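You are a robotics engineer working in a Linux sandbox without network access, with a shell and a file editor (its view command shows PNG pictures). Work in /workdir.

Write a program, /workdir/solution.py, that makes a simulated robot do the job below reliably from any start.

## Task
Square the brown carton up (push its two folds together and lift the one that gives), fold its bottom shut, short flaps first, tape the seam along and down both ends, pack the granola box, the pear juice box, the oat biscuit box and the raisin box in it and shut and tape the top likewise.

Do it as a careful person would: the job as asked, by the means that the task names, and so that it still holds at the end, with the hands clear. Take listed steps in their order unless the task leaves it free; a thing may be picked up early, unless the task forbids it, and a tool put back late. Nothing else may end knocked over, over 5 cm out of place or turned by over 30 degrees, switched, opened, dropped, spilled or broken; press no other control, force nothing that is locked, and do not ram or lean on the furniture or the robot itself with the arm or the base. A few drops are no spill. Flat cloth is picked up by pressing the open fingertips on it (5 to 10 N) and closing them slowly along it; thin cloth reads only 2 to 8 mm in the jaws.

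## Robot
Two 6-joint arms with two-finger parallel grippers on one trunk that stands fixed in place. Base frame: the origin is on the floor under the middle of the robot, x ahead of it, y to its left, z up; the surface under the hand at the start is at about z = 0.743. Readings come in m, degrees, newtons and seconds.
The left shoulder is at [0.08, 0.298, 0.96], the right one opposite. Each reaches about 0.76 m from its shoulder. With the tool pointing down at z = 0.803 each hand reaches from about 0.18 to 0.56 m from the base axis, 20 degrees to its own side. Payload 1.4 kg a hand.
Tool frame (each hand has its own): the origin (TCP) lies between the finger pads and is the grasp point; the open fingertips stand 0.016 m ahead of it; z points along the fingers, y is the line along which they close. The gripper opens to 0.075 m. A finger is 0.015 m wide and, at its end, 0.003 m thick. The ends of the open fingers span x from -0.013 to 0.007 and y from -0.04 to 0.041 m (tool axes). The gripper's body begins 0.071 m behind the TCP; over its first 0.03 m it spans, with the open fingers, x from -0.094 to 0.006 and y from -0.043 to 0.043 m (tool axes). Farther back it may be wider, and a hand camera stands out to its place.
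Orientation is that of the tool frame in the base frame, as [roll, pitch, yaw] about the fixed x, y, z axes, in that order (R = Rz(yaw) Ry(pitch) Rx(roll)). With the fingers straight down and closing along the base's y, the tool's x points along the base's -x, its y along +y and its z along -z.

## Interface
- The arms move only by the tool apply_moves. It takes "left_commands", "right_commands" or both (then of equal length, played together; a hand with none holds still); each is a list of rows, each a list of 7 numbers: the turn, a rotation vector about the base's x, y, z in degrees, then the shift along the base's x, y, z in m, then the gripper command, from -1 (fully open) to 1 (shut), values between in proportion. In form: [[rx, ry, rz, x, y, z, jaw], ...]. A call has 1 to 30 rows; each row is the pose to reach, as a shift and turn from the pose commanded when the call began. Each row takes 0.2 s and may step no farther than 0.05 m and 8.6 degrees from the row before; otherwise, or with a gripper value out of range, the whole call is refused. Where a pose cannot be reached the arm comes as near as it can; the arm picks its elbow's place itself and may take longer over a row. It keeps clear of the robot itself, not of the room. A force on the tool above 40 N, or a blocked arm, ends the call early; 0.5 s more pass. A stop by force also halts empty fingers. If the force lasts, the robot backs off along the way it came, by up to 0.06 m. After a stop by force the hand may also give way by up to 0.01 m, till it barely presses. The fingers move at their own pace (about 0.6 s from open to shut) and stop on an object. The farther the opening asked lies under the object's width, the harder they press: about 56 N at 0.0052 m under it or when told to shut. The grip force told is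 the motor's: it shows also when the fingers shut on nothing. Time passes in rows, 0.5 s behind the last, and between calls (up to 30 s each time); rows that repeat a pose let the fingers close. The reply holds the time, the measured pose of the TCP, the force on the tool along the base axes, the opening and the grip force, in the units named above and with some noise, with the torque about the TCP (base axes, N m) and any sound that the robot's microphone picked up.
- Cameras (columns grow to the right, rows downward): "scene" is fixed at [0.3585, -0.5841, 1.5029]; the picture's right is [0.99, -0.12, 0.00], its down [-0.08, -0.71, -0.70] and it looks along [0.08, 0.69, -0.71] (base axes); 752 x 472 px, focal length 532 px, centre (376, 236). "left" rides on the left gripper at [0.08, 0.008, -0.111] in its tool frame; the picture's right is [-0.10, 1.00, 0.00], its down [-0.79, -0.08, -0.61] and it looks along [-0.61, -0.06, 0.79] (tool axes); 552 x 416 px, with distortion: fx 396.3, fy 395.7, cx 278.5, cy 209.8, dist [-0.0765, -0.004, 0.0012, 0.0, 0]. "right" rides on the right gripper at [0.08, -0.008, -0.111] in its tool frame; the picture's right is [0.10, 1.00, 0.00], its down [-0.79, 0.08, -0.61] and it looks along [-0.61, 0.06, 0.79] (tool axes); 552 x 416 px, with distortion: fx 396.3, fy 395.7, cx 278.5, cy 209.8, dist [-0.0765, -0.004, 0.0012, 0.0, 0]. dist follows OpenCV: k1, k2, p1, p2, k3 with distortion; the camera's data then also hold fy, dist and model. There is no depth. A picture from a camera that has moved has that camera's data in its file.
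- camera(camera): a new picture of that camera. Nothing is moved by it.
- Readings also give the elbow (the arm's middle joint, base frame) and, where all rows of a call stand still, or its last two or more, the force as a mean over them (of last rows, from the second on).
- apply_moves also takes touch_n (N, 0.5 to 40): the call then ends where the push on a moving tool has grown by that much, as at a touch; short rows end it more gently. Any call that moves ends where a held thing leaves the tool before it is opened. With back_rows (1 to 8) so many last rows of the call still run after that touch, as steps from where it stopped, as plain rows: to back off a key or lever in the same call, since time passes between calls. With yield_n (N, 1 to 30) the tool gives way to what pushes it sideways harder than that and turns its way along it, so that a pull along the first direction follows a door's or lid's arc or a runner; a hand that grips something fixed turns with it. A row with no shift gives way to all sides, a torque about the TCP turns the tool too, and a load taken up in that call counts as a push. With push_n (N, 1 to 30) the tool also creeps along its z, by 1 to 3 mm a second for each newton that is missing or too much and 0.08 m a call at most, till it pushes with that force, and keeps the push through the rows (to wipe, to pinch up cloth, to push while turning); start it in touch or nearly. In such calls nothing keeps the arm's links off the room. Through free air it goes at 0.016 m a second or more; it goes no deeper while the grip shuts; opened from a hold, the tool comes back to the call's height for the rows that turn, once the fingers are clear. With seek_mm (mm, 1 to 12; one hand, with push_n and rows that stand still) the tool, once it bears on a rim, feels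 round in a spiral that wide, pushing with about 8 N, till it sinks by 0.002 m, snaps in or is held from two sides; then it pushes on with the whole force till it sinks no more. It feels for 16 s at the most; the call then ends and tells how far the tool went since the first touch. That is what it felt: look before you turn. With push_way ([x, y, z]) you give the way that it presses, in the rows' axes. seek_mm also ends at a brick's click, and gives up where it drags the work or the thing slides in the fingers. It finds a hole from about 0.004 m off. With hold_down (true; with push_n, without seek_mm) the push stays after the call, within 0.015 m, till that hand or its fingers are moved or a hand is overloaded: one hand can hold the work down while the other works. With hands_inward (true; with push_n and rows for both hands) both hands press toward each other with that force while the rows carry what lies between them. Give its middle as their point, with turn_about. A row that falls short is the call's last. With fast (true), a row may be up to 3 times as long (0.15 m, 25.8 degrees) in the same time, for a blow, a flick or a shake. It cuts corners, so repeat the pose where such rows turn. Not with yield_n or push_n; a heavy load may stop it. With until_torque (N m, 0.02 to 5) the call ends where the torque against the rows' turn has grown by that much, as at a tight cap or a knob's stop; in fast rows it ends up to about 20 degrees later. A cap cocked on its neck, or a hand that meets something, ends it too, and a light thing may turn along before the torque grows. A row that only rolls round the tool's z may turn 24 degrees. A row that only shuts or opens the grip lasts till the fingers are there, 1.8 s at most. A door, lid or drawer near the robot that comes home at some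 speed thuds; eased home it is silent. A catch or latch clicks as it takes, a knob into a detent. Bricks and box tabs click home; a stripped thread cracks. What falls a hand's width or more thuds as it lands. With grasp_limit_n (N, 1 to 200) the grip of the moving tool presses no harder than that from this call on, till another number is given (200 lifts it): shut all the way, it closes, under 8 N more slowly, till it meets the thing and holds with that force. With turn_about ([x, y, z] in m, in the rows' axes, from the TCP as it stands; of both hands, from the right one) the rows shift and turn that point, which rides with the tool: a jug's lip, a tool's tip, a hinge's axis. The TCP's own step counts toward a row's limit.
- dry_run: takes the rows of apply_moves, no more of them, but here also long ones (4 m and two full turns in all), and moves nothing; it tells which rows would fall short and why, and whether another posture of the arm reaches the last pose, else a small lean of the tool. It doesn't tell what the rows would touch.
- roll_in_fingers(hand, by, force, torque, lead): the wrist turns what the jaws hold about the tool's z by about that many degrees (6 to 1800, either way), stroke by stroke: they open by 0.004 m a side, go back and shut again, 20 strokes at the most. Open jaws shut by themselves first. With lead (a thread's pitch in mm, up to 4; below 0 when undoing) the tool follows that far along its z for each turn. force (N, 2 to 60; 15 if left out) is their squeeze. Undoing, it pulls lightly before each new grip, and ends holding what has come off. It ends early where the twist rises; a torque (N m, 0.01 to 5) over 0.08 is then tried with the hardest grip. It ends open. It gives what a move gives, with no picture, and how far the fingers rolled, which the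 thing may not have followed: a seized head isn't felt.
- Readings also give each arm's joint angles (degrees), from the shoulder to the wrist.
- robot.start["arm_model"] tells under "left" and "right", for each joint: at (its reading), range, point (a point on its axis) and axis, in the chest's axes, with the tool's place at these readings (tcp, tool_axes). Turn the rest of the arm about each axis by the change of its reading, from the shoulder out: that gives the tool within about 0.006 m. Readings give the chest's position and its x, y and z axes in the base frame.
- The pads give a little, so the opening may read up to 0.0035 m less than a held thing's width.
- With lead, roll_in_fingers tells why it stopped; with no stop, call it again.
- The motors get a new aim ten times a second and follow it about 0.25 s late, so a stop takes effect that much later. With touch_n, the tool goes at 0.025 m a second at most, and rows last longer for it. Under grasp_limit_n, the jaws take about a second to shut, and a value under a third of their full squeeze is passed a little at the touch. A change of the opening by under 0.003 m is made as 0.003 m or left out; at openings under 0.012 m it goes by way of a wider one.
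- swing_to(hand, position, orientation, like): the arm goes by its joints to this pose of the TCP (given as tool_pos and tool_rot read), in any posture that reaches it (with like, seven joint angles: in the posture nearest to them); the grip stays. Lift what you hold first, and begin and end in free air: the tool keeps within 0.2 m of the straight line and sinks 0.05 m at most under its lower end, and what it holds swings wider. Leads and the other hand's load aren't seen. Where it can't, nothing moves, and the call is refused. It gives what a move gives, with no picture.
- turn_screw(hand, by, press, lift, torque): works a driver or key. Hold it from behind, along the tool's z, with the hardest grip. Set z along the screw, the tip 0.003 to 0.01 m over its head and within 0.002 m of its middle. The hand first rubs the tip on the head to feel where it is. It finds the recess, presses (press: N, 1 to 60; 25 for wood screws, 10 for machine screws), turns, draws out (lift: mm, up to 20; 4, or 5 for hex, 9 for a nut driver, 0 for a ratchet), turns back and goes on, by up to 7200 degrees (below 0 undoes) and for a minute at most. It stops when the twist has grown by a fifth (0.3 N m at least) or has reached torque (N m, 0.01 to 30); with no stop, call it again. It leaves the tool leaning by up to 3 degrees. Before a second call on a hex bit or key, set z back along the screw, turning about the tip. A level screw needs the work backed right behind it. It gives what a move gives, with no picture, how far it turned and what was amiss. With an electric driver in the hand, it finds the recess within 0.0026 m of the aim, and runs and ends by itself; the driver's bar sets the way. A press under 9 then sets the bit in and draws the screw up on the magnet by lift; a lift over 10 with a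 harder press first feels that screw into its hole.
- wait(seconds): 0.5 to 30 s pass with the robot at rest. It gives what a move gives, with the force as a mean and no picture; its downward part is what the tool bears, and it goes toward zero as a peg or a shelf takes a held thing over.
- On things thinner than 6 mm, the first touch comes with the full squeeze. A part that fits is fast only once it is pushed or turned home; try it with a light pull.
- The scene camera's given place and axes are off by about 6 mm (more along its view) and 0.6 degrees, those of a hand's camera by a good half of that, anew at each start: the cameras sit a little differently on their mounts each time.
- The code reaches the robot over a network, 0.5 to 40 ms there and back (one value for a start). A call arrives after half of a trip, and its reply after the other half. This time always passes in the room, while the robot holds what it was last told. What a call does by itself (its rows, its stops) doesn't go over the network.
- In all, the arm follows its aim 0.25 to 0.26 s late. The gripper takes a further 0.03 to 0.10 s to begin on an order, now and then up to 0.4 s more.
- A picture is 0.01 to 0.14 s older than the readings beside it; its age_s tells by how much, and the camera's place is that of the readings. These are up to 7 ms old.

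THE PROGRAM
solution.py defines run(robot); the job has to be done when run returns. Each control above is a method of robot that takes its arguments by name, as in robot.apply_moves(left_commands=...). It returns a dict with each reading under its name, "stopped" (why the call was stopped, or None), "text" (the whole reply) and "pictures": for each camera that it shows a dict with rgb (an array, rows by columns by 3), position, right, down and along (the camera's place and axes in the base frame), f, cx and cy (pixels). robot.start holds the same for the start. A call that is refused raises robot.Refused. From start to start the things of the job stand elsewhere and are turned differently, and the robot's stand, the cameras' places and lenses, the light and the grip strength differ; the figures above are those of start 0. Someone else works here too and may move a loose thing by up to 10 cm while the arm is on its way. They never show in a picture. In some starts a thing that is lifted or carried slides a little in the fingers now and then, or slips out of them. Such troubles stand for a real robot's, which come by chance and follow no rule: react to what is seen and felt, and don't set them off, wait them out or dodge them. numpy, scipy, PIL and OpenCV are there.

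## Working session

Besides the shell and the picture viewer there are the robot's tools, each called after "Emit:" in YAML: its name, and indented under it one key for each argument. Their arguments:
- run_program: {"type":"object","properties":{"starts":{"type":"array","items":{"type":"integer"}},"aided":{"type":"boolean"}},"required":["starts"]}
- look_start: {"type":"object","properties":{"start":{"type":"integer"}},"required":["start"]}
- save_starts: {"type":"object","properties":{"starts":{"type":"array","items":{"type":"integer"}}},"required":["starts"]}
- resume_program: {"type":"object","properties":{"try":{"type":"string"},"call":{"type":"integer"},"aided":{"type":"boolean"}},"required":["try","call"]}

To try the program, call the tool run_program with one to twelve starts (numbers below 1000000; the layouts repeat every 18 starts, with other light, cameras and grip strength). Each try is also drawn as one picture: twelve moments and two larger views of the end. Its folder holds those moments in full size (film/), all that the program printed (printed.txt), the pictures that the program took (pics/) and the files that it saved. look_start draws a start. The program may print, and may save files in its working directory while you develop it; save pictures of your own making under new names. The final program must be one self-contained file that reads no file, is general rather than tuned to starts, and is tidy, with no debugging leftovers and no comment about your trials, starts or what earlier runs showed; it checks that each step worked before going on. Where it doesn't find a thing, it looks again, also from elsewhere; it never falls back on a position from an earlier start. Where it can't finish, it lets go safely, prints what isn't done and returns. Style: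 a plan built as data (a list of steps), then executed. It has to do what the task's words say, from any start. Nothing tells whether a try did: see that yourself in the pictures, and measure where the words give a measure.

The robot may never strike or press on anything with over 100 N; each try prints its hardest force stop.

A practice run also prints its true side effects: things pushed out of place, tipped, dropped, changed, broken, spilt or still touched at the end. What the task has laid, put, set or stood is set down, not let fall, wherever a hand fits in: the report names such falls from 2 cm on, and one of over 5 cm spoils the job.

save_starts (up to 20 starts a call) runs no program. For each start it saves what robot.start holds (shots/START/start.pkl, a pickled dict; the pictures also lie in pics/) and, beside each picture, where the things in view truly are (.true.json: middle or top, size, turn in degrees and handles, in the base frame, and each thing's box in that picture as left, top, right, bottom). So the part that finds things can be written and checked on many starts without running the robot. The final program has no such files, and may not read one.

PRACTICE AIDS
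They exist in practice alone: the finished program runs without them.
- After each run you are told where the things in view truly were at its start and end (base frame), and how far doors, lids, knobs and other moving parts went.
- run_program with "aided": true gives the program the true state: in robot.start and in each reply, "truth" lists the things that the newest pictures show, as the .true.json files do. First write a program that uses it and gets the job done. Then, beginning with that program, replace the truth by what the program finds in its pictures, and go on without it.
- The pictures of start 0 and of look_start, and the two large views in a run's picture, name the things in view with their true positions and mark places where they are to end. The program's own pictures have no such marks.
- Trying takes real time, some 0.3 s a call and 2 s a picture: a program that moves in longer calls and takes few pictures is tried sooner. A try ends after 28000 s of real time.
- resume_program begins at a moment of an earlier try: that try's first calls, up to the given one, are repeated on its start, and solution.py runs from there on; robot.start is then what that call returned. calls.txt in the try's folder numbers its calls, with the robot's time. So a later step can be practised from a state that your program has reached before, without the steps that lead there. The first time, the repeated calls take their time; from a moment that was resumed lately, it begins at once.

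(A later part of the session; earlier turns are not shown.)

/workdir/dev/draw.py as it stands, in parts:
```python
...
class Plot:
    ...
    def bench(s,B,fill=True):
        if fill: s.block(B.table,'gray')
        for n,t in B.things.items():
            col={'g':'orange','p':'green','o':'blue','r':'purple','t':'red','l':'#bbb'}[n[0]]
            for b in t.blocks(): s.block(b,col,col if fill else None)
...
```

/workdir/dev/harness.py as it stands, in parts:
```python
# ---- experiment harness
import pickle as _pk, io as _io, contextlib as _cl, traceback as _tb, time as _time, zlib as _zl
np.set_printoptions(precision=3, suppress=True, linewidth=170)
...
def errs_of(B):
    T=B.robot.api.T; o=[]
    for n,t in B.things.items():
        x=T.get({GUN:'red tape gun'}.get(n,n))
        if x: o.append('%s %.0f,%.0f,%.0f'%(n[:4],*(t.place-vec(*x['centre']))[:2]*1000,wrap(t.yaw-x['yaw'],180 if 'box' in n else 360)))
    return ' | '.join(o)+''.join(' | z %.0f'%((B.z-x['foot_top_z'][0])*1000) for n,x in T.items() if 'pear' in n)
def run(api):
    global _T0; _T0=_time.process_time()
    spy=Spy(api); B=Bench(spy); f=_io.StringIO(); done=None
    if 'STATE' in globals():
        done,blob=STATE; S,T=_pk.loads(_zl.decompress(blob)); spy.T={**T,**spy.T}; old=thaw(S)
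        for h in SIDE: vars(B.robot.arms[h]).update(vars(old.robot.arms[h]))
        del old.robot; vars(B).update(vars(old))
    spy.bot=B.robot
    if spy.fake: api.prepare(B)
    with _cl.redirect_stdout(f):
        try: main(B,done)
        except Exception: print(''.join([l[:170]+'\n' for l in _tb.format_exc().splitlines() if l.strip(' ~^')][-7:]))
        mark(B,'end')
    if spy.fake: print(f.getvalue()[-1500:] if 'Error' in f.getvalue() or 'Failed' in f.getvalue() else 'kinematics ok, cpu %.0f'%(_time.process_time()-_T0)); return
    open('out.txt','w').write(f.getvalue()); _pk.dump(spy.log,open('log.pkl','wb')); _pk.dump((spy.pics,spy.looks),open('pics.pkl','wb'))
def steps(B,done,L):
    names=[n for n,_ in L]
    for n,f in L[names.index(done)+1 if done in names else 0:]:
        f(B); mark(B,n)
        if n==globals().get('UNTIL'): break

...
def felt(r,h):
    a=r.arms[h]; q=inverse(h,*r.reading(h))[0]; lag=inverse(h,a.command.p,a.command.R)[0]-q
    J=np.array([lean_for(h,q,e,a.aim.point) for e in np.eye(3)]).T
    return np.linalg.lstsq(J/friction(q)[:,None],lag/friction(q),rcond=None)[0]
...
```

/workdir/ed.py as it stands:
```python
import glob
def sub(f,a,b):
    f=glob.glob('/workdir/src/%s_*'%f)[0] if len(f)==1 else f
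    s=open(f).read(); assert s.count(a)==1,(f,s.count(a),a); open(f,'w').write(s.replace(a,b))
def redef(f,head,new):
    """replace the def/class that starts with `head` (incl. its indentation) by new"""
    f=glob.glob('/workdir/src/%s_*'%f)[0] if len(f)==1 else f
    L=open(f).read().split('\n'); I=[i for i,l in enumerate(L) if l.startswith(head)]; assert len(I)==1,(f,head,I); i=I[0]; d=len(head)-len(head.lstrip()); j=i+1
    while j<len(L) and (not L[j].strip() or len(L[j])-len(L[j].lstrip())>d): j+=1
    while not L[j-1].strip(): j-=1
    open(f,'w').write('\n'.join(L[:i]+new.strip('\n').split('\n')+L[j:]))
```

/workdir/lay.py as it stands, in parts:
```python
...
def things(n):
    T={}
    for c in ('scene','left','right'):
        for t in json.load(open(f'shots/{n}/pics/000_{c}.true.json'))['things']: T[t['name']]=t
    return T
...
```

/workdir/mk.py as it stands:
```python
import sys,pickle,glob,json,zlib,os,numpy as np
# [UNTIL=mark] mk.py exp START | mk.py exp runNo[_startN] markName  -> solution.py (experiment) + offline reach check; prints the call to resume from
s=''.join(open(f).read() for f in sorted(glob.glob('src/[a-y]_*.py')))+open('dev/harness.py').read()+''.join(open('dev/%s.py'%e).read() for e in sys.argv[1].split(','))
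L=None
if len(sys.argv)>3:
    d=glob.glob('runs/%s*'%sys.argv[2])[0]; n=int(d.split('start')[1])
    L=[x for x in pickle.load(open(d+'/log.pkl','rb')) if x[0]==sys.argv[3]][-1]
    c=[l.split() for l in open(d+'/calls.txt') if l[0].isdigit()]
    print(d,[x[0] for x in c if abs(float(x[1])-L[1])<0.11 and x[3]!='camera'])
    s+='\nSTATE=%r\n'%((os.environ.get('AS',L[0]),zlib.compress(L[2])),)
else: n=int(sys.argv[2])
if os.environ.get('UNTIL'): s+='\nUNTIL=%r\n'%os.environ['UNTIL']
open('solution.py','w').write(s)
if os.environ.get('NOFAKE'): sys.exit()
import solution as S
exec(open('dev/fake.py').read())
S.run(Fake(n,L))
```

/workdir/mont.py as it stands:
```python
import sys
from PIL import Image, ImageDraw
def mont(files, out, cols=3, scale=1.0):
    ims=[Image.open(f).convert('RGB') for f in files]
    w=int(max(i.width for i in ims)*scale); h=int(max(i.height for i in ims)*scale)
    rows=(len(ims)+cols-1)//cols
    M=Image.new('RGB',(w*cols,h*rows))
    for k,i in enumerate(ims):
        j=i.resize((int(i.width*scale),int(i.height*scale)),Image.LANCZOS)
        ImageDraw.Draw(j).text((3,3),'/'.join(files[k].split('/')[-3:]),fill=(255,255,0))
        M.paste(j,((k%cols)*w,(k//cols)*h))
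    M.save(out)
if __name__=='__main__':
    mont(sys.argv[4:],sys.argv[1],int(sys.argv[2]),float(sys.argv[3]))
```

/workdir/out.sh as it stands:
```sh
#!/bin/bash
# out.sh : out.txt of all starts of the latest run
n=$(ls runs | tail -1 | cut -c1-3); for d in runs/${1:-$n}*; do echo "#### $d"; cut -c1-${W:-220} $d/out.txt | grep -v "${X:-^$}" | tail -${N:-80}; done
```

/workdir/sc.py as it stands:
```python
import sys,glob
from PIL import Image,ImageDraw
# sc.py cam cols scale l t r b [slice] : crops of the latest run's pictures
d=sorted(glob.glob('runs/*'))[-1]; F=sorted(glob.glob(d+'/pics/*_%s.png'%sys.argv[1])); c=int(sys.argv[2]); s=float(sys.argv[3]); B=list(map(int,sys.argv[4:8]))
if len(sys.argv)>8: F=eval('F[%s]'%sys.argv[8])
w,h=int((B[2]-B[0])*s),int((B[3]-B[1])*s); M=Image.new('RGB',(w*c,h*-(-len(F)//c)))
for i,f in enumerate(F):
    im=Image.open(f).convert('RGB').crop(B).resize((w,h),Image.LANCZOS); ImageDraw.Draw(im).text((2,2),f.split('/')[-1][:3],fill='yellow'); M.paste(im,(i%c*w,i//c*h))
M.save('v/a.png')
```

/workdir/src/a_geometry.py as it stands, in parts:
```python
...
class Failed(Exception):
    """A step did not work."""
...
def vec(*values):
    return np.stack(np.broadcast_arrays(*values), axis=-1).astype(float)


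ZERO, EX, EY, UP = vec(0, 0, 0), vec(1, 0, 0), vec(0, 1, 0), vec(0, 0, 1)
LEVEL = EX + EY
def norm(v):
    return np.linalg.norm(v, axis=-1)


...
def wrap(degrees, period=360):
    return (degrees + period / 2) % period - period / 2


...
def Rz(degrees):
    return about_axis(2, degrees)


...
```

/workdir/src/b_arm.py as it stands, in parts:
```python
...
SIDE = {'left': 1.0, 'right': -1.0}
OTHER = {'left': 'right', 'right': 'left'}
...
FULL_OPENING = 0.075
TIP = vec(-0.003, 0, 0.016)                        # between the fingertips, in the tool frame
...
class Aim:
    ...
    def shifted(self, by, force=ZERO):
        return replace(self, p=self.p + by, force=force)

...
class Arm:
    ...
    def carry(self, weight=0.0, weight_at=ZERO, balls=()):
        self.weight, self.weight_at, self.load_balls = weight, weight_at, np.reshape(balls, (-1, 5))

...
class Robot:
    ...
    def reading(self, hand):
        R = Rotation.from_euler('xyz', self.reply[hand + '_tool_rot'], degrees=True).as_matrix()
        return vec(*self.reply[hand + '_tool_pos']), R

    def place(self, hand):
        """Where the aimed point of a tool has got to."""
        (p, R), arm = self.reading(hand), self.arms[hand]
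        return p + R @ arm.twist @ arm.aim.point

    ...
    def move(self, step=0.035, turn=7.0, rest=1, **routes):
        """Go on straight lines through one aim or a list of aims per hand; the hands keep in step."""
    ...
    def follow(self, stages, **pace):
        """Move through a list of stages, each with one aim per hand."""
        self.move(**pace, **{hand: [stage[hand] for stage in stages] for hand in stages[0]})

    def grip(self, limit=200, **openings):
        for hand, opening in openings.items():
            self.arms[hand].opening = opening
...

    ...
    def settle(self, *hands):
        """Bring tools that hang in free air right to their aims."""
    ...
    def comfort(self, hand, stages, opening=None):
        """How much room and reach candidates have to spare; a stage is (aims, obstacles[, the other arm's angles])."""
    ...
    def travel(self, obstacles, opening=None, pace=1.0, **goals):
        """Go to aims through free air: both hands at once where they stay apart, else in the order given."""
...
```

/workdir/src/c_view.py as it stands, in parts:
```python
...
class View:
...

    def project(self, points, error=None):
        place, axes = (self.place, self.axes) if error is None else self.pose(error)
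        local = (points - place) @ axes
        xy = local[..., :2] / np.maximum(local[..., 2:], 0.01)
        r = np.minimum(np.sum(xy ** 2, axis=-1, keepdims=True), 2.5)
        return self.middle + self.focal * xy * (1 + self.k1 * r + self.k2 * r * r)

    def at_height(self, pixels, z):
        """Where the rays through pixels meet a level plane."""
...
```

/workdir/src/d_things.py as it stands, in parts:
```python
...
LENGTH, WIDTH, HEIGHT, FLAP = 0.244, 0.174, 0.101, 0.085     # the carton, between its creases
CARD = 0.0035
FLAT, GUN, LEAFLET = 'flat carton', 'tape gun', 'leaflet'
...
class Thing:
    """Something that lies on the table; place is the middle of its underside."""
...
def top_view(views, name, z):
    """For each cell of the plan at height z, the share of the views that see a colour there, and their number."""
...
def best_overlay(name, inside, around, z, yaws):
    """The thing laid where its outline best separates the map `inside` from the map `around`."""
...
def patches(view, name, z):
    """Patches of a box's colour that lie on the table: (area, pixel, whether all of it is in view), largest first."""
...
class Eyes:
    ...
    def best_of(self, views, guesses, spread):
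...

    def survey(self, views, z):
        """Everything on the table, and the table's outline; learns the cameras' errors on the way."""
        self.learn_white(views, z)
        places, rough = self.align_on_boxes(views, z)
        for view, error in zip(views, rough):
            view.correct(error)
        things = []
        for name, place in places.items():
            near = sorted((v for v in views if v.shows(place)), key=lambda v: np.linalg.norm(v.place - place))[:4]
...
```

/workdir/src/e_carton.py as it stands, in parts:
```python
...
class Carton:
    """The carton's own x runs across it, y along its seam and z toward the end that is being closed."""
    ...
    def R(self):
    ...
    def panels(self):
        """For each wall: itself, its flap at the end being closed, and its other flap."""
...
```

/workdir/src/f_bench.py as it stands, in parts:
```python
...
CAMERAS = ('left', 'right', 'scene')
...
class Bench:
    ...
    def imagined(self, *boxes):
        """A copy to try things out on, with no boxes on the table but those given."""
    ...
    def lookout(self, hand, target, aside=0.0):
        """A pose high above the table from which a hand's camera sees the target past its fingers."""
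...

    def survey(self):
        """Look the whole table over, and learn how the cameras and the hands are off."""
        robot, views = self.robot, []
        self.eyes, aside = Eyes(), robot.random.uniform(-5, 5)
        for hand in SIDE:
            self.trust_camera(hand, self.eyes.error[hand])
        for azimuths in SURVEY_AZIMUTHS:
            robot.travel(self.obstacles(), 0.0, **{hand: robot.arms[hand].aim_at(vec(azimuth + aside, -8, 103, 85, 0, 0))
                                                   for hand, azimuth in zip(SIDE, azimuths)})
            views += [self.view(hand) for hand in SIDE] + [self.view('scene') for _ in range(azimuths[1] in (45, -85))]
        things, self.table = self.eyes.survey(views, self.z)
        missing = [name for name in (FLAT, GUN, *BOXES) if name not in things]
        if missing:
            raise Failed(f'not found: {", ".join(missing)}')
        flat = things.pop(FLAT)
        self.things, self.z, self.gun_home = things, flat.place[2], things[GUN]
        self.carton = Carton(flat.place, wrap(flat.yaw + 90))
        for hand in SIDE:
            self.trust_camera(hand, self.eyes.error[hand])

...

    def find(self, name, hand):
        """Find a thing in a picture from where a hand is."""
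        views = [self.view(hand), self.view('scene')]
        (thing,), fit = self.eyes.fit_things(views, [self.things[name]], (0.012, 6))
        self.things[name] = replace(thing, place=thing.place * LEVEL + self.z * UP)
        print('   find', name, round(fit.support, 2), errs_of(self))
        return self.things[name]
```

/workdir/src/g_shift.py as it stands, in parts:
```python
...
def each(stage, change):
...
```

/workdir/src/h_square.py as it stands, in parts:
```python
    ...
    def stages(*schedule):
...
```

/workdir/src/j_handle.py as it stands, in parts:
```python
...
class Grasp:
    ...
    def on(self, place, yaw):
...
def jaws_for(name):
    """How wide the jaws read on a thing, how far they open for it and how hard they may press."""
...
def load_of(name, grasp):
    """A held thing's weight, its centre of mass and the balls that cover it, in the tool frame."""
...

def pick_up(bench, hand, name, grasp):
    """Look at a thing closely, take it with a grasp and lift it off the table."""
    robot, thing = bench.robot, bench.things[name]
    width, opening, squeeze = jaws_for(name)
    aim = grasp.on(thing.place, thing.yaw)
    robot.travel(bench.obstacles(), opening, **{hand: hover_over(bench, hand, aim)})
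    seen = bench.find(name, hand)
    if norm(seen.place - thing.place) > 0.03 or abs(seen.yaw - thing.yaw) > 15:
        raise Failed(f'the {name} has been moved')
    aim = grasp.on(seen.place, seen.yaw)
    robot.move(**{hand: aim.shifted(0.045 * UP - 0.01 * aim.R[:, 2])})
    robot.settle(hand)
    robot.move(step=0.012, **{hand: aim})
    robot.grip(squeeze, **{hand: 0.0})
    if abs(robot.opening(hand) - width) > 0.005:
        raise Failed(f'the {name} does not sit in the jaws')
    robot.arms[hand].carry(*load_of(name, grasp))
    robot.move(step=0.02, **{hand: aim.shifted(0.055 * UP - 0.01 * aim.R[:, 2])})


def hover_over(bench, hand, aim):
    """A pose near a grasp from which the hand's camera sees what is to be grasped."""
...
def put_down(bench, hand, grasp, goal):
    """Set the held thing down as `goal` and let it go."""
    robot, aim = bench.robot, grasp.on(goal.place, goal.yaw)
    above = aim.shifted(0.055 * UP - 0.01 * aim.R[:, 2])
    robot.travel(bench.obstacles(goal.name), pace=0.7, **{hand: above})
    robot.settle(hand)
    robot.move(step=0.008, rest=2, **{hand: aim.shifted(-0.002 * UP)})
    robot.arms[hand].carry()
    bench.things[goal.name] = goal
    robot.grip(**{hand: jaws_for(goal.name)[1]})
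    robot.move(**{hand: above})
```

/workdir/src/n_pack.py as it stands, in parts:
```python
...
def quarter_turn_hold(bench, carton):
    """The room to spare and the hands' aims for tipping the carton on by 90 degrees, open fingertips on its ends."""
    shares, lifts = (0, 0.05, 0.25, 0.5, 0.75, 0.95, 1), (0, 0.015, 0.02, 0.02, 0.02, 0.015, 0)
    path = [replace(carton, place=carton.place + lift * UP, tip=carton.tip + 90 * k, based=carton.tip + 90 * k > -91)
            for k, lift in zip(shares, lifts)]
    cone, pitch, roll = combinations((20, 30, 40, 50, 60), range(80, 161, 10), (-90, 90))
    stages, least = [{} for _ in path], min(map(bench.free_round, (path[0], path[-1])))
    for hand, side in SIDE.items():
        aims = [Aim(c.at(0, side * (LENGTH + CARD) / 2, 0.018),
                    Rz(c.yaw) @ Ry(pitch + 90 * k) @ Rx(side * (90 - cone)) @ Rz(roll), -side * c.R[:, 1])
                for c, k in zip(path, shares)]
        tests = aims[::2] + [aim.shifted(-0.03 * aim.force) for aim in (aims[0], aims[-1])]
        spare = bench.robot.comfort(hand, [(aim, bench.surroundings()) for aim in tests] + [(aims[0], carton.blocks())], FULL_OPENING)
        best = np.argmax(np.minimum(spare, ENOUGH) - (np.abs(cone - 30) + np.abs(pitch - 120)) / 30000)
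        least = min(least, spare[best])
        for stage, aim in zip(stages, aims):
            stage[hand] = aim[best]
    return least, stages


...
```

```bash
cd /workdir && cat > /tmp/e.py <<'E'
from ed import *
sub('c','''    def project(self, points, error=None):''','''    def ignore(self, panels):
        for outline in np.int32(np.clip(self.project(panels), -9999, 9999)):
            cv2.fillPoly(self.free, [outline], 0)

    def project(self, points, error=None):''')
sub('d','''    def survey(self, views, z):''','''    def locate(self, views, name, z, *guesses):
        """A box or the gun, found by its colour and fitted by its edges; None where it is not seen."""
        if name == GUN:
            red = top_view(views, GUN, z + 0.047)[0]
            guesses += (best_overlay(GUN, red, 0 * red, z, range(0, 360, 6))[1],)
        else:
            seen = [view.at_height(pixel, z + 0.02) for view in views for _, pixel, _ in patches(view, name, z + 0.02)[:2]]
            places = [p for i, p in enumerate(seen) if all(norm(p - earlier) > 0.012 for earlier in seen[:i])]
            guesses += tuple(Thing(name, p - 0.02 * UP, yaw) for p in places for yaw in range(0, 180, 30))
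        if guesses:
            thing, fit = self.best_of(views, guesses, (0.008, 8))
            print('   locate', name, len(guesses), round(fit.support, 2), round(fit.evidence))
            if fit.support > 0.45 and fit.evidence > 5:
                return thing
        return None

    def survey(self, views, z):''')
redef('f','    def find(self','''
    def spot(self, name, *cameras):
        """Whether a thing is found in pictures taken from where the hands are."""
        views, known = [self.view(camera) for camera in cameras], self.things[name]
        for view in views:
            view.ignore(self.carton.panels()[:0 if self.carton.flat else None])
        thing = self.eyes.locate(views, name, self.z, known)
        if thing:
            self.things[name] = Thing(name, thing.place * LEVEL + self.z * UP,
                                      known.yaw + wrap(thing.yaw - known.yaw, 360 if name == GUN else 180))
        print('   spot', name, errs_of(self))
        return thing is not None

    def find(self, name, hand):
        """Find a thing from where a hand is, or else from above and from both sides."""
        if self.spot(name, hand, 'scene'):
            return self.things[name]
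        for aside in (0, 35, -35):
            self.robot.travel(self.obstacles(name), FULL_OPENING,
                              **{hand: self.lookout(hand, self.things[name].place, aside) for hand in SIDE})
            if self.spot(name, *CAMERAS):
                raise Failed(f'the {name} was not in sight')
        raise Failed(f'the {name} is not found')
''')
sub('f','''    def survey(self):''','''    def resting(self, hand):
        return self.lookout(hand, vec(0.45, 0.45 * SIDE[hand], self.z))

    def survey(self):''')
redef('j','def pick_up','''
def lifted(aim):
    return aim.shifted(0.055 * UP - 0.01 * aim.R[..., 2])


def ease_of(bench, hand, thing, grasp):
    """The room to spare for taking a thing with a grasp, or for putting it down."""
    aim, obstacles = grasp.on(thing.place, thing.yaw), bench.obstacles(thing.name)
    return bench.robot.comfort(hand, [(aim, obstacles), (lifted(aim), obstacles)], jaws_for(thing.name)[1])


def confirm(bench, hand, name):
    """A closer look at a thing that a hand is about to touch."""
    thing, seen = bench.things[name], bench.find(name, hand)
    if norm(seen.place - thing.place) > 0.02 or abs(seen.yaw - thing.yaw) > 10:
        raise Failed(f'the {name} has been moved')
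    return seen


def pick_up(bench, hand, name, grasp):
    """Look at a thing closely, take it with a grasp and lift it off the table."""
    robot, thing = bench.robot, bench.things[name]
    width, opening, squeeze = jaws_for(name)
    hover = hover_over(bench, hand, grasp.on(thing.place, thing.yaw))
    robot.travel(bench.obstacles(), opening, **{OTHER[hand]: bench.resting(OTHER[hand]), hand: hover})
    thing = confirm(bench, hand, name)
    aim = grasp.on(thing.place, thing.yaw)
    robot.travel(bench.obstacles(name), **{hand: lifted(aim)})
    robot.settle(hand)
    robot.move(step=0.012, **{hand: aim})
    robot.grip(squeeze, **{hand: 0.0})
    if abs(robot.opening(hand) - width) > 0.005:
        raise Failed(f'the {name} does not sit in the jaws')
    robot.arms[hand].carry(*load_of(name, grasp))
    robot.move(step=0.02, **{hand: lifted(aim)})
''')
sub('j',"    above = aim.shifted(0.055 * UP - 0.01 * aim.R[:, 2])\n","")
s=open('src/j_handle.py').read().replace("{hand: above}","{hand: lifted(aim)}"); open('src/j_handle.py','w').write(s)
open('dev/harness.py','a').write('''
def packed_report(B):
    T=B.robot.api.now
    print('     packed:',*['%s %s yaw %.0f tilt %s |'%(n[:4],((vec(*T[n]['centre'])-B.carton.centre)@B.carton.R*1000).round(),wrap(T[n]['yaw']-B.carton.yaw-90,180),T[n].get('tilt')) for n in B.packed if n in T])
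''')
E
python3 /tmp/e.py; cat > dev/h4.py <<'E'
def upside(B):
    B.carton=Carton(B.carton.place,B.carton.yaw,-180.0,0.0,True); B.packed={}
def main(B,done):
    steps(B,done,[('upside',upside),('flip',turn_over),('pack',pack)])
E
time python3 mk.py h4 062_start14 end
```

```text
runs/062_start14 ['257']
kinematics ok, cpu 11
real	0m11.274s
user	0m11.232s
sys	0m0.147s
```

```bash
cd /workdir && cat > /tmp/e.py <<'E'
from ed import *
sub('n','''    path = [replace(carton, place=carton.place + lift * UP, tip=carton.tip + 90 * k, based=carton.tip + 90 * k > -91)
            for k, lift in zip(shares, lifts)]''','''    path = [replace(carton, place=carton.place + lift * UP, tip=carton.tip + 90 * k) for k, lift in zip(shares, lifts)]''')
open('dev/harness.py','a').write('''
def traced(name,say,after=False):
    f=globals()[name]
    def g(*a,**k):
        if not after: print('  >',name,say(*a))
        r=f(*a,**k)
        if after: print('  >',name,say(r,*a))
        return r
    globals()[name]=g
_at=lambda t:'(%.2f %.2f %.0f)'%(*t.place[:2],t.yaw)
_gr=lambda g:'off %.3f dip %.0f'%(g.p[0],np.degrees(np.arcsin(-g.R[2,2])))
traced('choose_station',lambda r,B,u,f:'%s -> %s spare %.3f'%(_at(B.carton),_at(r[0]),f(B.imagined(),r[0])),True)
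traced('plan_shift',lambda r,B,g:'%s -> %s'%(_at(B.carton),_at(r[1][-1])),True)
traced('drag_box',lambda r,B,b:'%s %s -> %s'%(b.name,_at(b),_at(B.things[b.name])),True)
traced('pick_up',lambda B,h,n,g:'%s %s %s'%(n,_at(B.things[n]),_gr(g)))
traced('put_down',lambda B,h,g,t:_at(t))
''')
sub('dev/harness.py',"    if spy.fake: print(f.getvalue()[-1500:] if 'Error'","    if spy.fake: print(f.getvalue()[-int(_os.environ.get('V',1500)):] if 'V' in _os.environ or 'Error'")
sub('dev/harness.py',"import pickle as _pk,","import os as _os, pickle as _pk,")
E
python3 /tmp/e.py; V=5000 python3 mk.py h4 062_start14 end
```

```text
runs/062_start14 ['257']
== mark upside 313.7 cpu 0
  > choose_station (0.45 -0.15 43) -> (0.42 -0.06 0) spare 0.017
  > plan_shift (0.45 -0.15 43) -> (0.42 -0.06 0)
  > choose_station (0.42 -0.06 0) -> (0.42 -0.06 0) spare 0.007
== mark flip 377.5 cpu 2
  > choose_station (0.42 -0.06 0) -> (0.41 -0.07 -30) spare 0.017
  > plan_shift (0.42 -0.06 0) -> (0.41 -0.07 -30)
  > pick_up granola box (0.36 0.13 25) off 0.000 dip 60
      granola box [0.    0.    0.028] [  0. 150.   0.] -12 [0. 0. 0.]
     packed:
== mark pack1 427.8 cpu 8
  > choose_station (0.41 -0.07 -30) -> (0.41 -0.07 -30) spare 0.017
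  > pick_up raisin box (0.52 0.27 90) off -0.015 dip 60
      raisin box [-0.015  0.     0.021] [  0. 150.   0.] -12 [-0. -0.  0.]
     packed:
== mark pack2 463.7 cpu 9
  > choose_station (0.41 -0.07 -30) -> (0.41 -0.07 -30) spare 0.017
  > pick_up pear juice box (0.31 0.31 327) off -0.015 dip 70
      pear juice box [-0.015  0.     0.028] [  0. 160.   0.] -24 [-0.  0.  0.]
     packed:
== mark pack3 496.3 cpu 10
  > choose_station (0.41 -0.07 -30) -> (0.41 -0.07 -30) spare 0.017
  > drag_box oat biscuit box (0.60 0.20 81) -> (0.55 0.26 81)
  > pick_up oat biscuit box (0.55 0.26 81) off -0.015 dip 70
      oat biscuit box [-0.015  0.     0.022] [  0. 160.   0.] -24 [-0. -0.  0.]
     packed:
== mark pack4 536.8 cpu 11
== mark pack 536.8 cpu 11
== mark end 536.8 cpu 11
```

Emit:
resume_program:
  try: "062_start14"
  call: 257
  aided: true

```text
start 14: the program ran to its end; ended at 354 s after 20 calls; force stops 0; side effects: none; picture: runs/063_start14/film.png
truly, at the start (base frame, m): brown carton middle [0.406, -0.132, 0.732], turned -104.0 degrees; granola box middle [0.365, 0.134, 0.749], turned 25.0 degrees; brown carton inside top [0.362, -0.121, 0.819], turned -104.0 degrees; pear juice box middle [0.308, 0.313, 0.749], turned 147.0 degrees; oat biscuit box middle [0.606, 0.206, 0.746], turned 83.0 degrees; raisin box middle [0.521, 0.278, 0.743], turned 93.0 degrees; brown carton left bottom flap middle [0.327, -0.076, 0.739], turned to 0.0 degrees (shut 90.0, open 0.0); brown carton front bottom flap middle [0.315, -0.109, 0.732], turned to 0.0 degrees (shut 90.0, open 0.0); brown carton left wall middle [0.414, -0.098, 0.739], turned to 2.0 degrees (shut 90.0, open 0.0); brown carton back bottom flap middle [0.272, -0.274,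 0.742], turned to 0.0 degrees (shut 90.0, open 0.0); brown carton right bottom flap middle [0.267, -0.309, 0.735], turned to -0.0 degrees (shut 90.0, open 0.0); brown carton back wall middle [0.363, -0.297, 0.742], turned to 178.0 degrees (shut 90.0, open 0.0); brown carton left top flap middle [0.502, -0.121, 0.739], turned to 0.0 degrees (shut 90.0, open 0.0); brown carton front top flap middle [0.497, -0.156, 0.732], turned to 0.0 degrees (shut 90.0, open 0.0); brown carton right wall middle [0.355, -0.331, 0.735], turned to 2.0 degrees (shut 90.0, open 0.0); brown carton back top flap middle [0.454, -0.32, 0.742], turned to 0.0 degrees (shut 90.0, open 0.0)
truly, at the end (base frame, m): brown carton middle [0.378, -0.062, 0.867], turned -89.0 degrees; granola box middle [0.365, 0.134, 0.749], turned 25.0 degrees; brown carton inside top [0.464, -0.06, 0.912], turned -89.0 degrees; pear juice box middle [0.308, 0.313, 0.749], turned 147.0 degrees; oat biscuit box middle [0.606, 0.206, 0.746], turned 83.0 degrees; raisin box middle [0.521, 0.278, 0.743], turned 93.0 degrees; brown carton front bottom flap middle [0.421, -0.061, 0.918], turned to 90.2 degrees (shut 90.0, open 0.0); brown carton right bottom flap middle [0.466, -0.139, 0.914], turned to 89.9 degrees (shut 90.0, open 0.0); brown carton right wall middle [0.467, -0.182, 0.867], turned to 90.0 degrees (shut 90.0, open 0.0); brown carton left bottom flap middle [0.463, 0.019, 0.914], turned to 89.9 degrees (shut 90.0, open 0.0); brown carton back bottom flap middle [0.508, -0.059, 0.918], turned to 90.2 degrees (shut 90.0, open 0.0); brown carton left wall middle [0.462, 0.062, 0.867], turned to 90.0 degrees (shut 90.0, open 0.0); brown carton front top flap middle [0.378, -0.062, 0.773], turned to 1.3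 degrees (shut 90.0, open 0.0); brown carton right top flap middle [0.467, -0.181, 0.777], turned to 1.2 degrees (shut 90.0, open 0.0); brown carton back wall middle [0.551, -0.058, 0.867], turned to 90.0 degrees (shut 90.0, open 0.0); brown carton left top flap middle [0.462, 0.061, 0.777], turned to 1.4 degrees (shut 90.0, open 0.0)
truly, parts that move: brown carton left bottom flap turns from 90 (shut) to 0 (open) degrees: 0 at the start, 0 to 90 on the way, 89.9 at the end; brown carton front bottom flap turns from 90 (shut) to 0 (open) degrees: 0 at the start, 0 to 90.2 on the way, 90.2 at the end; brown carton left wall turns from 90 (shut) to 0 (open) degrees: 2 at the start, 2 to 90 on the way, 90 at the end; brown carton back bottom flap turns from 90 (shut) to 0 (open) degrees: 0 at the start, 0 to 90.2 on the way, 90.2 at the end; brown carton right bottom flap turns from 90 (shut) to 0 (open) degrees: -0 at the start, -0 to 90 on the way, 89.9 at the end; brown carton back wall turns from 90 (shut) to 0 (open) degrees: 178 at the start, 90 to 178 on the way, 90 at the end; brown carton left top flap turns from 90 (shut) to 0 (open) degrees: 0 at the start, 0 to 2.1 on the way, 1.4 at the end; brown carton front top flap turns from 90 (shut) to 0 (open) degrees: 0 at the start, -0.8 to 1.4 on the way, 1.3 at the end
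```

```bash
cd /workdir && W=170 ./out.sh
```

```text
#### runs/063_start14
== mark upside 313.7 cpu 0
  > choose_station (0.45 -0.15 43) -> (0.42 -0.06 0) spare 0.017
  > plan_shift (0.45 -0.15 43) -> (0.42 -0.06 0)
   see#3 t=330 [ 0.423 -0.058] yaw 1 skew -0 n2 f-0 l-1 r-0 sup 0.50/123 | err [-1.  1.  1.] 0 wall 90.0 bb=90 fb=90 lb=90 rb=90
   peek#4 t=346 | err [-47.  -8. -45.] 1 wall 90.0 bb=90 fb=90 lb=90 lt=2 rb=90
   see#7 t=354 [ 0.464 -0.06 ] yaw 1 skew -0 n2 f-0 l0 r1 sup 0.52/119 | err [-1. -0.  1.] -0 wall 90.0 bb=90 fb=90 lb=90 rb=90
  File "solution.py", line 2058, in main
    steps(B,done,[('upside',upside),('flip',turn_over),('pack',pack)])
  File "solution.py", line 2018, in steps
    f(B); mark(B,n)
  File "solution.py", line 1827, in turn_over
    raise Failed('the carton has not turned')
<run_path>.Failed: the carton has not turned
== mark end 353.8 cpu 2
```

```bash
cd /workdir && tail -14 runs/063_start14/calls.txt | cut -c1-120; python3 mont.py v/a.png 3 1.0 $(ls runs/063_start14/film/* | tail -8 | head -6) && echo ok
```

```text
264 329.6 s camera
265 329.6 s camera
266 329.7 s camera
267 336.4 s apply_moves
268 337.4 s apply_moves
269 340.1 s apply_moves
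270 343.9 s apply_moves
271 345.8 s apply_moves
272 345.8 s camera
273 347.8 s apply_moves
274 353.8 s apply_moves
275 353.8 s camera
276 353.9 s camera
277 353.9 s camera
ok
```

View /workdir/v/a.png

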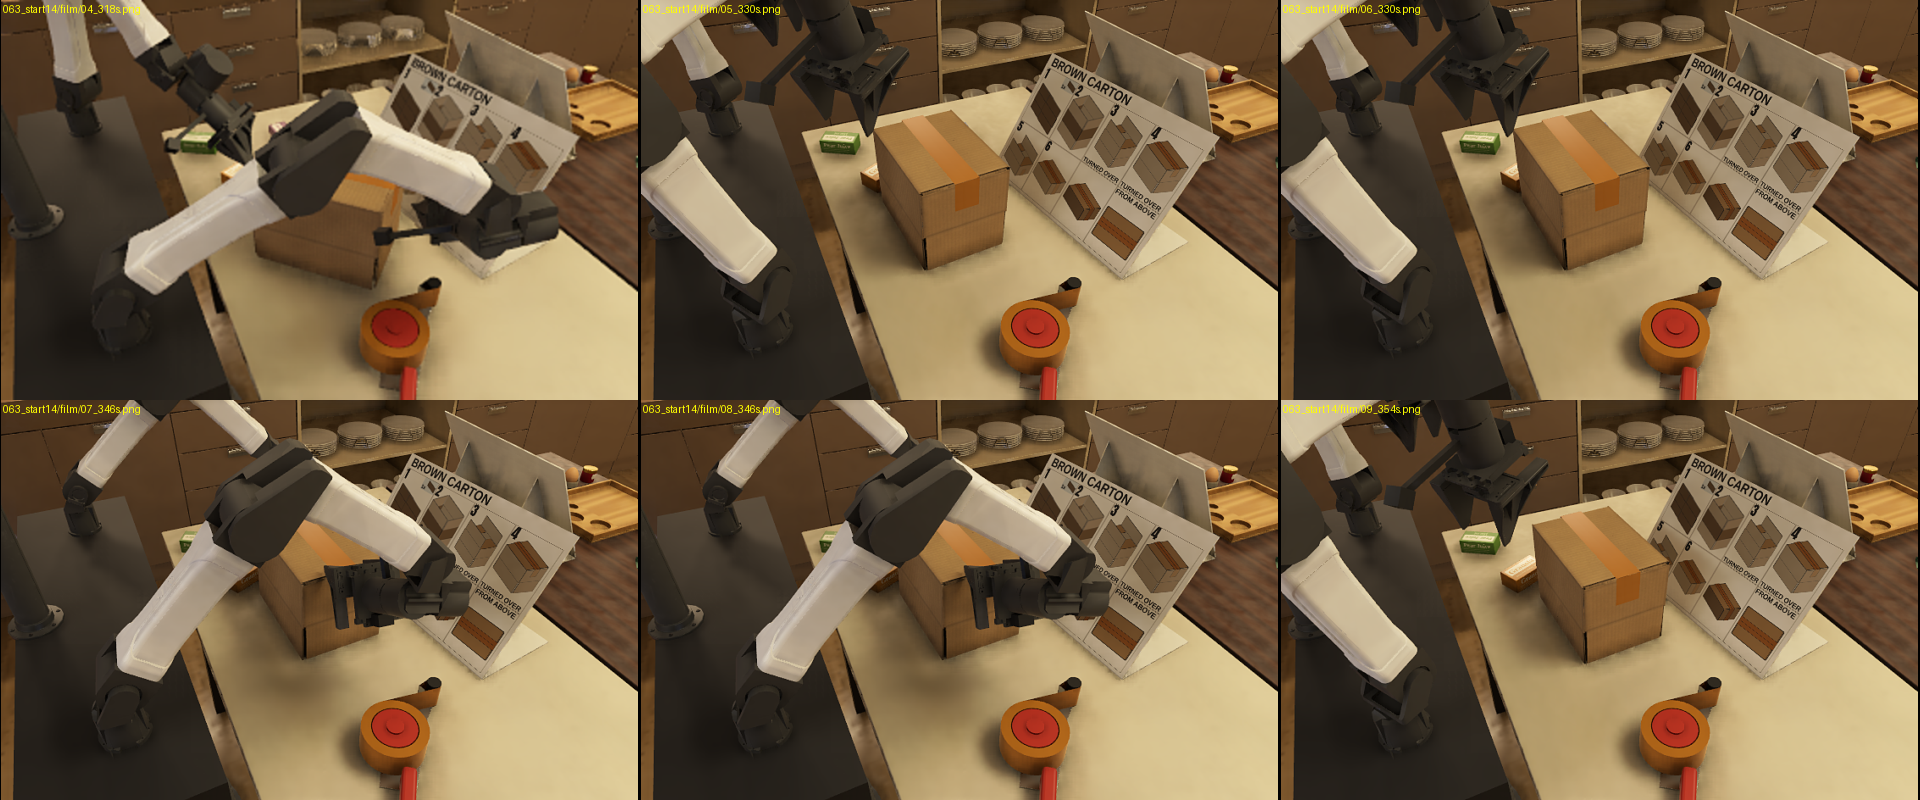

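```bash
cd /workdir && cat > dev/h5.py <<'E'
def fingers(B,c):
    if B.robot.api.fake: return
    B.view('scene'); r=B.robot; T=r.api.now; o=''
    for h in SIDE:
        p,R=r.reading(h); R=R@r.arms[h].twist
        o+=' %s %s %s F%s'%(h[0],*[((p+R@(TIP+s*.039*EY)-c.place)@Rz(c.yaw)*1000).round().astype(int) for s in(1,-1)],felt(r,h).round().astype(int))
    print(o,[(n[13:],((vec(*T[n]['centre'])-c.place)*1000).round().astype(int).tolist()) for n in('brown carton','brown carton right wall') if n in T])
def main(B,done):
    robot=B.robot; c=B.carton; sp,stages=quarter_turn_hold(B,c); print(sp,[stages[0][h].R[:,2] for h in SIDE])
    robot.travel(B.obstacles(), FULL_OPENING, **each(stages[0], lambda aim: aim.shifted(-0.03 * aim.force)))
    robot.settle(*SIDE); fingers(B,c)
    held = [each(stage, lambda aim: replace(aim, force=11 * aim.force)) for stage in stages]
    robot.follow([stages[0], held[0]], step=0.005, rest=2); fingers(B,c)
    for s in held[1:]:
        robot.follow([s],step=.015,turn=6); fingers(B,c)
E
python3 mk.py h5 063_start14 end
```

```text
runs/063_start14 ['274']
kinematics ok, cpu 0
```

Emit:
resume_program:
  try: "063_start14"
  call: 274
  aided: true

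```text
start 14: the program ran to its end; ended at 373 s after 17 calls; force stops 0; side effects: bp carton left bottom is still touched; bp carton front bottom is still touched; bp carton back bottom is still touched; picture: runs/064_start14/film.png
truly, at the start (base frame, m): brown carton middle [0.406, -0.132, 0.732], turned -104.0 degrees; granola box middle [0.365, 0.134, 0.749], turned 25.0 degrees; brown carton inside top [0.362, -0.121, 0.819], turned -104.0 degrees; pear juice box middle [0.308, 0.313, 0.749], turned 147.0 degrees; oat biscuit box middle [0.606, 0.206, 0.746], turned 83.0 degrees; raisin box middle [0.521, 0.278, 0.743], turned 93.0 degrees; brown carton left bottom flap middle [0.327, -0.076, 0.739], turned to 0.0 degrees (shut 90.0, open 0.0); brown carton front bottom flap middle [0.315, -0.109, 0.732], turned to 0.0 degrees (shut 90.0, open 0.0); brown carton left wall middle [0.414, -0.098, 0.739], turned to 2.0 degrees (shut 90.0, open 0.0); brown carton back bottom flap middle [0.272, -0.274, 0.742], turned to 0.0 degrees (shut 90.0, open 0.0); brown carton right bottom flap middle [0.267, -0.309, 0.735], turned to -0.0 degrees (shut 90.0, open 0.0); brown carton back wall middle [0.363, -0.297, 0.742], turned to 178.0 degrees (shut 90.0, open 0.0); brown carton left top flap middle [0.502, -0.121, 0.739], turned to 0.0 degrees (shut 90.0, open 0.0); brown carton front top flap middle [0.497, -0.156, 0.732], turned to 0.0 degrees (shut 90.0, open 0.0); brown carton right wall middle [0.355, -0.331, 0.735], turned to 2.0 degrees (shut 90.0, open 0.0); brown carton back top flap middle [0.454, -0.32, 0.742], turned to 0.0 degrees (shut 90.0, open 0.0)
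truly, at the end (base frame, m): brown carton middle [0.447, -0.051, 0.864], turned -111.0 degrees; granola box middle [0.365, 0.134, 0.749], turned 25.0 degrees; brown carton inside top [0.529, -0.082, 0.908], turned -111.0 degrees; pear juice box middle [0.308, 0.313, 0.749], turned 147.0 degrees; oat biscuit box middle [0.606, 0.206, 0.746], turned 83.0 degrees; raisin box middle [0.521, 0.278, 0.743], turned 93.0 degrees; brown carton right bottom flap middle [0.501, -0.155, 0.911], turned to 89.9 degrees (shut 90.0, open 0.0); brown carton right wall middle [0.486, -0.196, 0.864], turned to 90.0 degrees (shut 90.0, open 0.0); brown carton left bottom flap middle [0.557, -0.008, 0.911], turned to 89.9 degrees (shut 90.0, open 0.0); brown carton left wall middle [0.572, 0.032, 0.864], turned to 90.0 degrees (shut 90.0, open 0.0); brown carton front bottom flap middle [0.488, -0.067, 0.915], turned to 90.2 degrees (shut 90.0, open 0.0); brown carton back bottom flap middle [0.57, -0.097, 0.914], turned to 90.2 degrees (shut 90.0, open 0.0); brown carton left top flap middle [0.571, 0.032, 0.774], turned to 1.3 degrees (shut 90.0, open 0.0); brown carton back wall middle [0.61, -0.112, 0.863], turned to 90.0 degrees (shut 90.0, open 0.0); brown carton right top flap middle [0.486, -0.195, 0.774], turned to 1.1 degrees (shut 90.0, open 0.0); brown carton front top flap middle [0.436, -0.047, 0.772], turned to -15.3 degrees (shut 90.0, open 0.0)
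truly, parts that move: brown carton left bottom flap turns from 90 (shut) to 0 (open) degrees: 0 at the start, 0 to 90 on the way, 89.9 at the end; brown carton front bottom flap turns from 90 (shut) to 0 (open) degrees: 0 at the start, 0 to 90.2 on the way, 90.2 at the end; brown carton left wall turns from 90 (shut) to 0 (open) degrees: 2 at the start, 2 to 90 on the way, 90 at the end; brown carton back bottom flap turns from 90 (shut) to 0 (open) degrees: 0 at the start, 0 to 90.2 on the way, 90.2 at the end; brown carton right bottom flap turns from 90 (shut) to 0 (open) degrees: -0 at the start, -0 to 90 on the way, 89.9 at the end; brown carton back wall turns from 90 (shut) to 0 (open) degrees: 178 at the start, 90 to 178 on the way, 90 at the end; brown carton left top flap turns from 90 (shut) to 0 (open) degrees: 0 at the start, 0 to 2.1 on the way, 1.3 at the end; brown carton front top flap turns from 90 (shut) to 0 (open) degrees: 0 at the start, -15.3 to 1.4 on the way, -15.3 at the end
```

```bash
cd /workdir && W=250 ./out.sh; python3 sc.py scene 5 1.2 250 80 600 400
```

```text
#### runs/064_start14
0.02004090931283697 [array([ 0.449, -0.858, -0.25 ]), array([ 0.589,  0.777, -0.22 ])]
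 l [ 18 154 153] [-20 154  85] F[ 2 -2  0] r [  16 -154  154] [ -10 -154   80] F[-1 -1  2] [('', [-86, -2, 134]), ('right wall', [3, -122, 134])]
 l [ 19 123 151] [-20 123  83] F[  5 -15  -2] r [   7 -120  151] [ -20 -120   78] F[ 2 12  0] [('', [-85, 3, 135]), ('right wall', [2, -118, 134])]
 l [ 22 123 176] [-21 123 111] F[-3 -8  1] r [   9 -119  179] [ -22 -119  108] F[ 1 12 -2] [('', [-84, 4, 166]), ('right wall', [2, -118, 161])]
 l [ 26 122 189] [-35 123 139] F[-7 -4  5] r [  15 -120  202] [ -36 -120  143] F[ 1 13 -3] [('', [-27, 3, 193]), ('right wall', [53, -118, 158])]
 l [ 34 107 199] [-38 109 171] F[-5 -2  3] r [   9 -103  192] [ -62 -105  159] F[ 1  7 -2] [('', [-44, 23, 134]), ('right wall', [-9, -123, 134])]
 l [ 52  99 194] [-26 104 188] F[-5 -4 -3] r [  23 -104  190] [ -55 -104  184] F[ 2  9 -7] [('', [-36, 16, 134]), ('right wall', [3, -129, 134])]
 l [ 69  93 189] [ -8 102 198] F[ -9  -6 -10] r [  39 -109  188] [ -38 -108  202] F[  3  14 -14] [('', [-22, 11, 133]), ('right wall', [17, -134, 132])]
 l [ 78  90 186] [  2 101 197] F[-10  -6 -14] r [  45 -111  186] [ -30 -109  205] F[  6  16 -19] [('', [-17, 9, 131]), ('right wall', [22, -136, 131])]
== mark end 372.5 cpu 1
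```

View /workdir/v/a.png

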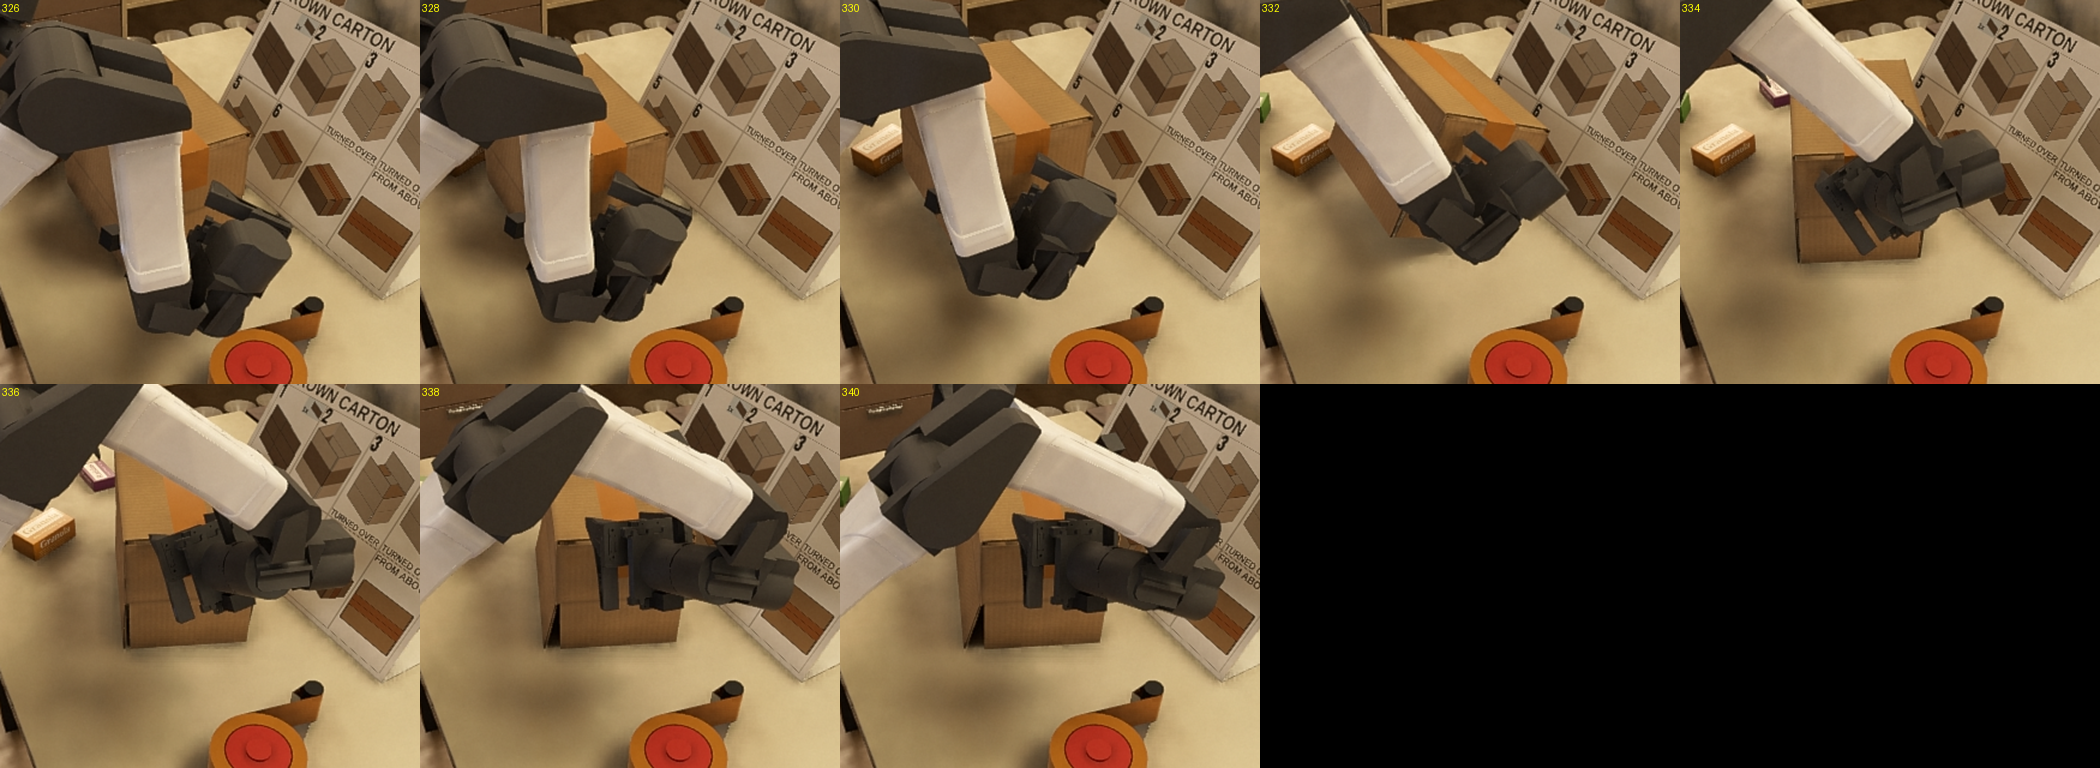

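```bash
cd /workdir && cat > /tmp/e.py <<'E'
from ed import *
sub('n',"side * (LENGTH + CARD) / 2, 0.018)","side * (LENGTH + CARD) / 2, 0)")
sub('n',"(0, 0.05, 0.25, 0.5, 0.75, 0.95, 1), (0, 0.015, 0.02, 0.02, 0.02, 0.015, 0)","(0, 0.02, 0.15, 0.3, 0.5, 0.7, 0.85, 0.98, 1), (0, *[0.015] * 7, 0)")
sub('dev/h5.py',"11 * aim.force","8.5 * aim.force")
E
python3 /tmp/e.py; python3 mk.py h5 063_start14 end
```

```text
runs/063_start14 ['274']
kinematics ok, cpu 1
```

Emit:
resume_program:
  try: "063_start14"
  call: 274
  aided: true

```text
start 14: the program ran to its end; ended at 375 s after 21 calls; force stops 0; side effects: bp carton right is still touched; bp carton left is still touched; bp carton right top is still touched; picture: runs/065_start14/film.png
truly, at the start (base frame, m): brown carton middle [0.406, -0.132, 0.732], turned -104.0 degrees; granola box middle [0.365, 0.134, 0.749], turned 25.0 degrees; brown carton inside top [0.362, -0.121, 0.819], turned -104.0 degrees; pear juice box middle [0.308, 0.313, 0.749], turned 147.0 degrees; oat biscuit box middle [0.606, 0.206, 0.746], turned 83.0 degrees; raisin box middle [0.521, 0.278, 0.743], turned 93.0 degrees; brown carton left bottom flap middle [0.327, -0.076, 0.739], turned to 0.0 degrees (shut 90.0, open 0.0); brown carton front bottom flap middle [0.315, -0.109, 0.732], turned to 0.0 degrees (shut 90.0, open 0.0); brown carton left wall middle [0.414, -0.098, 0.739], turned to 2.0 degrees (shut 90.0, open 0.0); brown carton back bottom flap middle [0.272, -0.274, 0.742], turned to 0.0 degrees (shut 90.0, open 0.0); brown carton right bottom flap middle [0.267, -0.309, 0.735], turned to -0.0 degrees (shut 90.0, open 0.0); brown carton back wall middle [0.363, -0.297, 0.742], turned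 to 178.0 degrees (shut 90.0, open 0.0); brown carton left top flap middle [0.502, -0.121, 0.739], turned to 0.0 degrees (shut 90.0, open 0.0); brown carton front top flap middle [0.497, -0.156, 0.732], turned to 0.0 degrees (shut 90.0, open 0.0); brown carton right wall middle [0.355, -0.331, 0.735], turned to 2.0 degrees (shut 90.0, open 0.0); brown carton back top flap middle [0.454, -0.32, 0.742], turned to 0.0 degrees (shut 90.0, open 0.0)
truly, at the end (base frame, m): brown carton middle [0.388, -0.061, 0.867], turned -89.0 degrees; granola box middle [0.365, 0.134, 0.749], turned 25.0 degrees; pear juice box middle [0.308, 0.313, 0.749], turned 147.0 degrees; brown carton right wall middle [0.478, -0.181, 0.867], turned to 90.0 degrees (shut 90.0, open 0.0); brown carton left wall middle [0.473, 0.063, 0.867], turned to 90.0 degrees (shut 90.0, open 0.0); brown carton left top flap middle [0.473, 0.062, 0.777], turned to 1.3 degrees (shut 90.0, open 0.0); brown carton right top flap middle [0.477, -0.18, 0.777], turned to 1.1 degrees (shut 90.0, open 0.0); brown carton right bottom flap middle [0.477, -0.138, 0.914], turned to 89.9 degrees (shut 90.0, open 0.0); brown carton back bottom flap middle [0.519, -0.058, 0.918], turned to 90.1 degrees (shut 90.0, open 0.0); brown carton front bottom flap middle [0.431, -0.06, 0.918], turned to 90.1 degrees (shut 90.0, open 0.0); brown carton back top flap middle [0.561, -0.057, 0.773], turned to 1.3 degrees (shut 90.0, open 0.0); brown carton front top flap middle [0.388, -0.061, 0.773], turned to -0.5 degrees (shut 90.0, open 0.0); red tape gun middle [0.419, -0.446, 0.76], turned 54.0 degrees; leaflet middle [0.734, -0.142, 0.863], turned -84.0 degrees
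truly, parts that move: brown carton left bottom flap turns from 90 (shut) to 0 (open) degrees: 0 at the start, 0 to 0 on the way, 0 at the end; brown carton front bottom flap turns from 90 (shut) to 0 (open) degrees: 0 at the start, 0 to 90.2 on the way, 90.1 at the end; brown carton left wall turns from 90 (shut) to 0 (open) degrees: 2 at the start, 2 to 90 on the way, 90 at the end; brown carton back bottom flap turns from 90 (shut) to 0 (open) degrees: 0 at the start, 0 to 90.2 on the way, 90.1 at the end; brown carton right bottom flap turns from 90 (shut) to 0 (open) degrees: -0 at the start, -0 to 89.9 on the way, 89.9 at the end; brown carton back wall turns from 90 (shut) to 0 (open) degrees: 178 at the start, 90 to 178 on the way, 90 at the end; brown carton left top flap turns from 90 (shut) to 0 (open) degrees: 0 at the start, 0 to 1.4 on the way, 1.3 at the end; brown carton front top flap turns from 90 (shut) to 0 (open) degrees: 0 at the start, -0.6 to 1.9 on the way, -0.5 at the end
```

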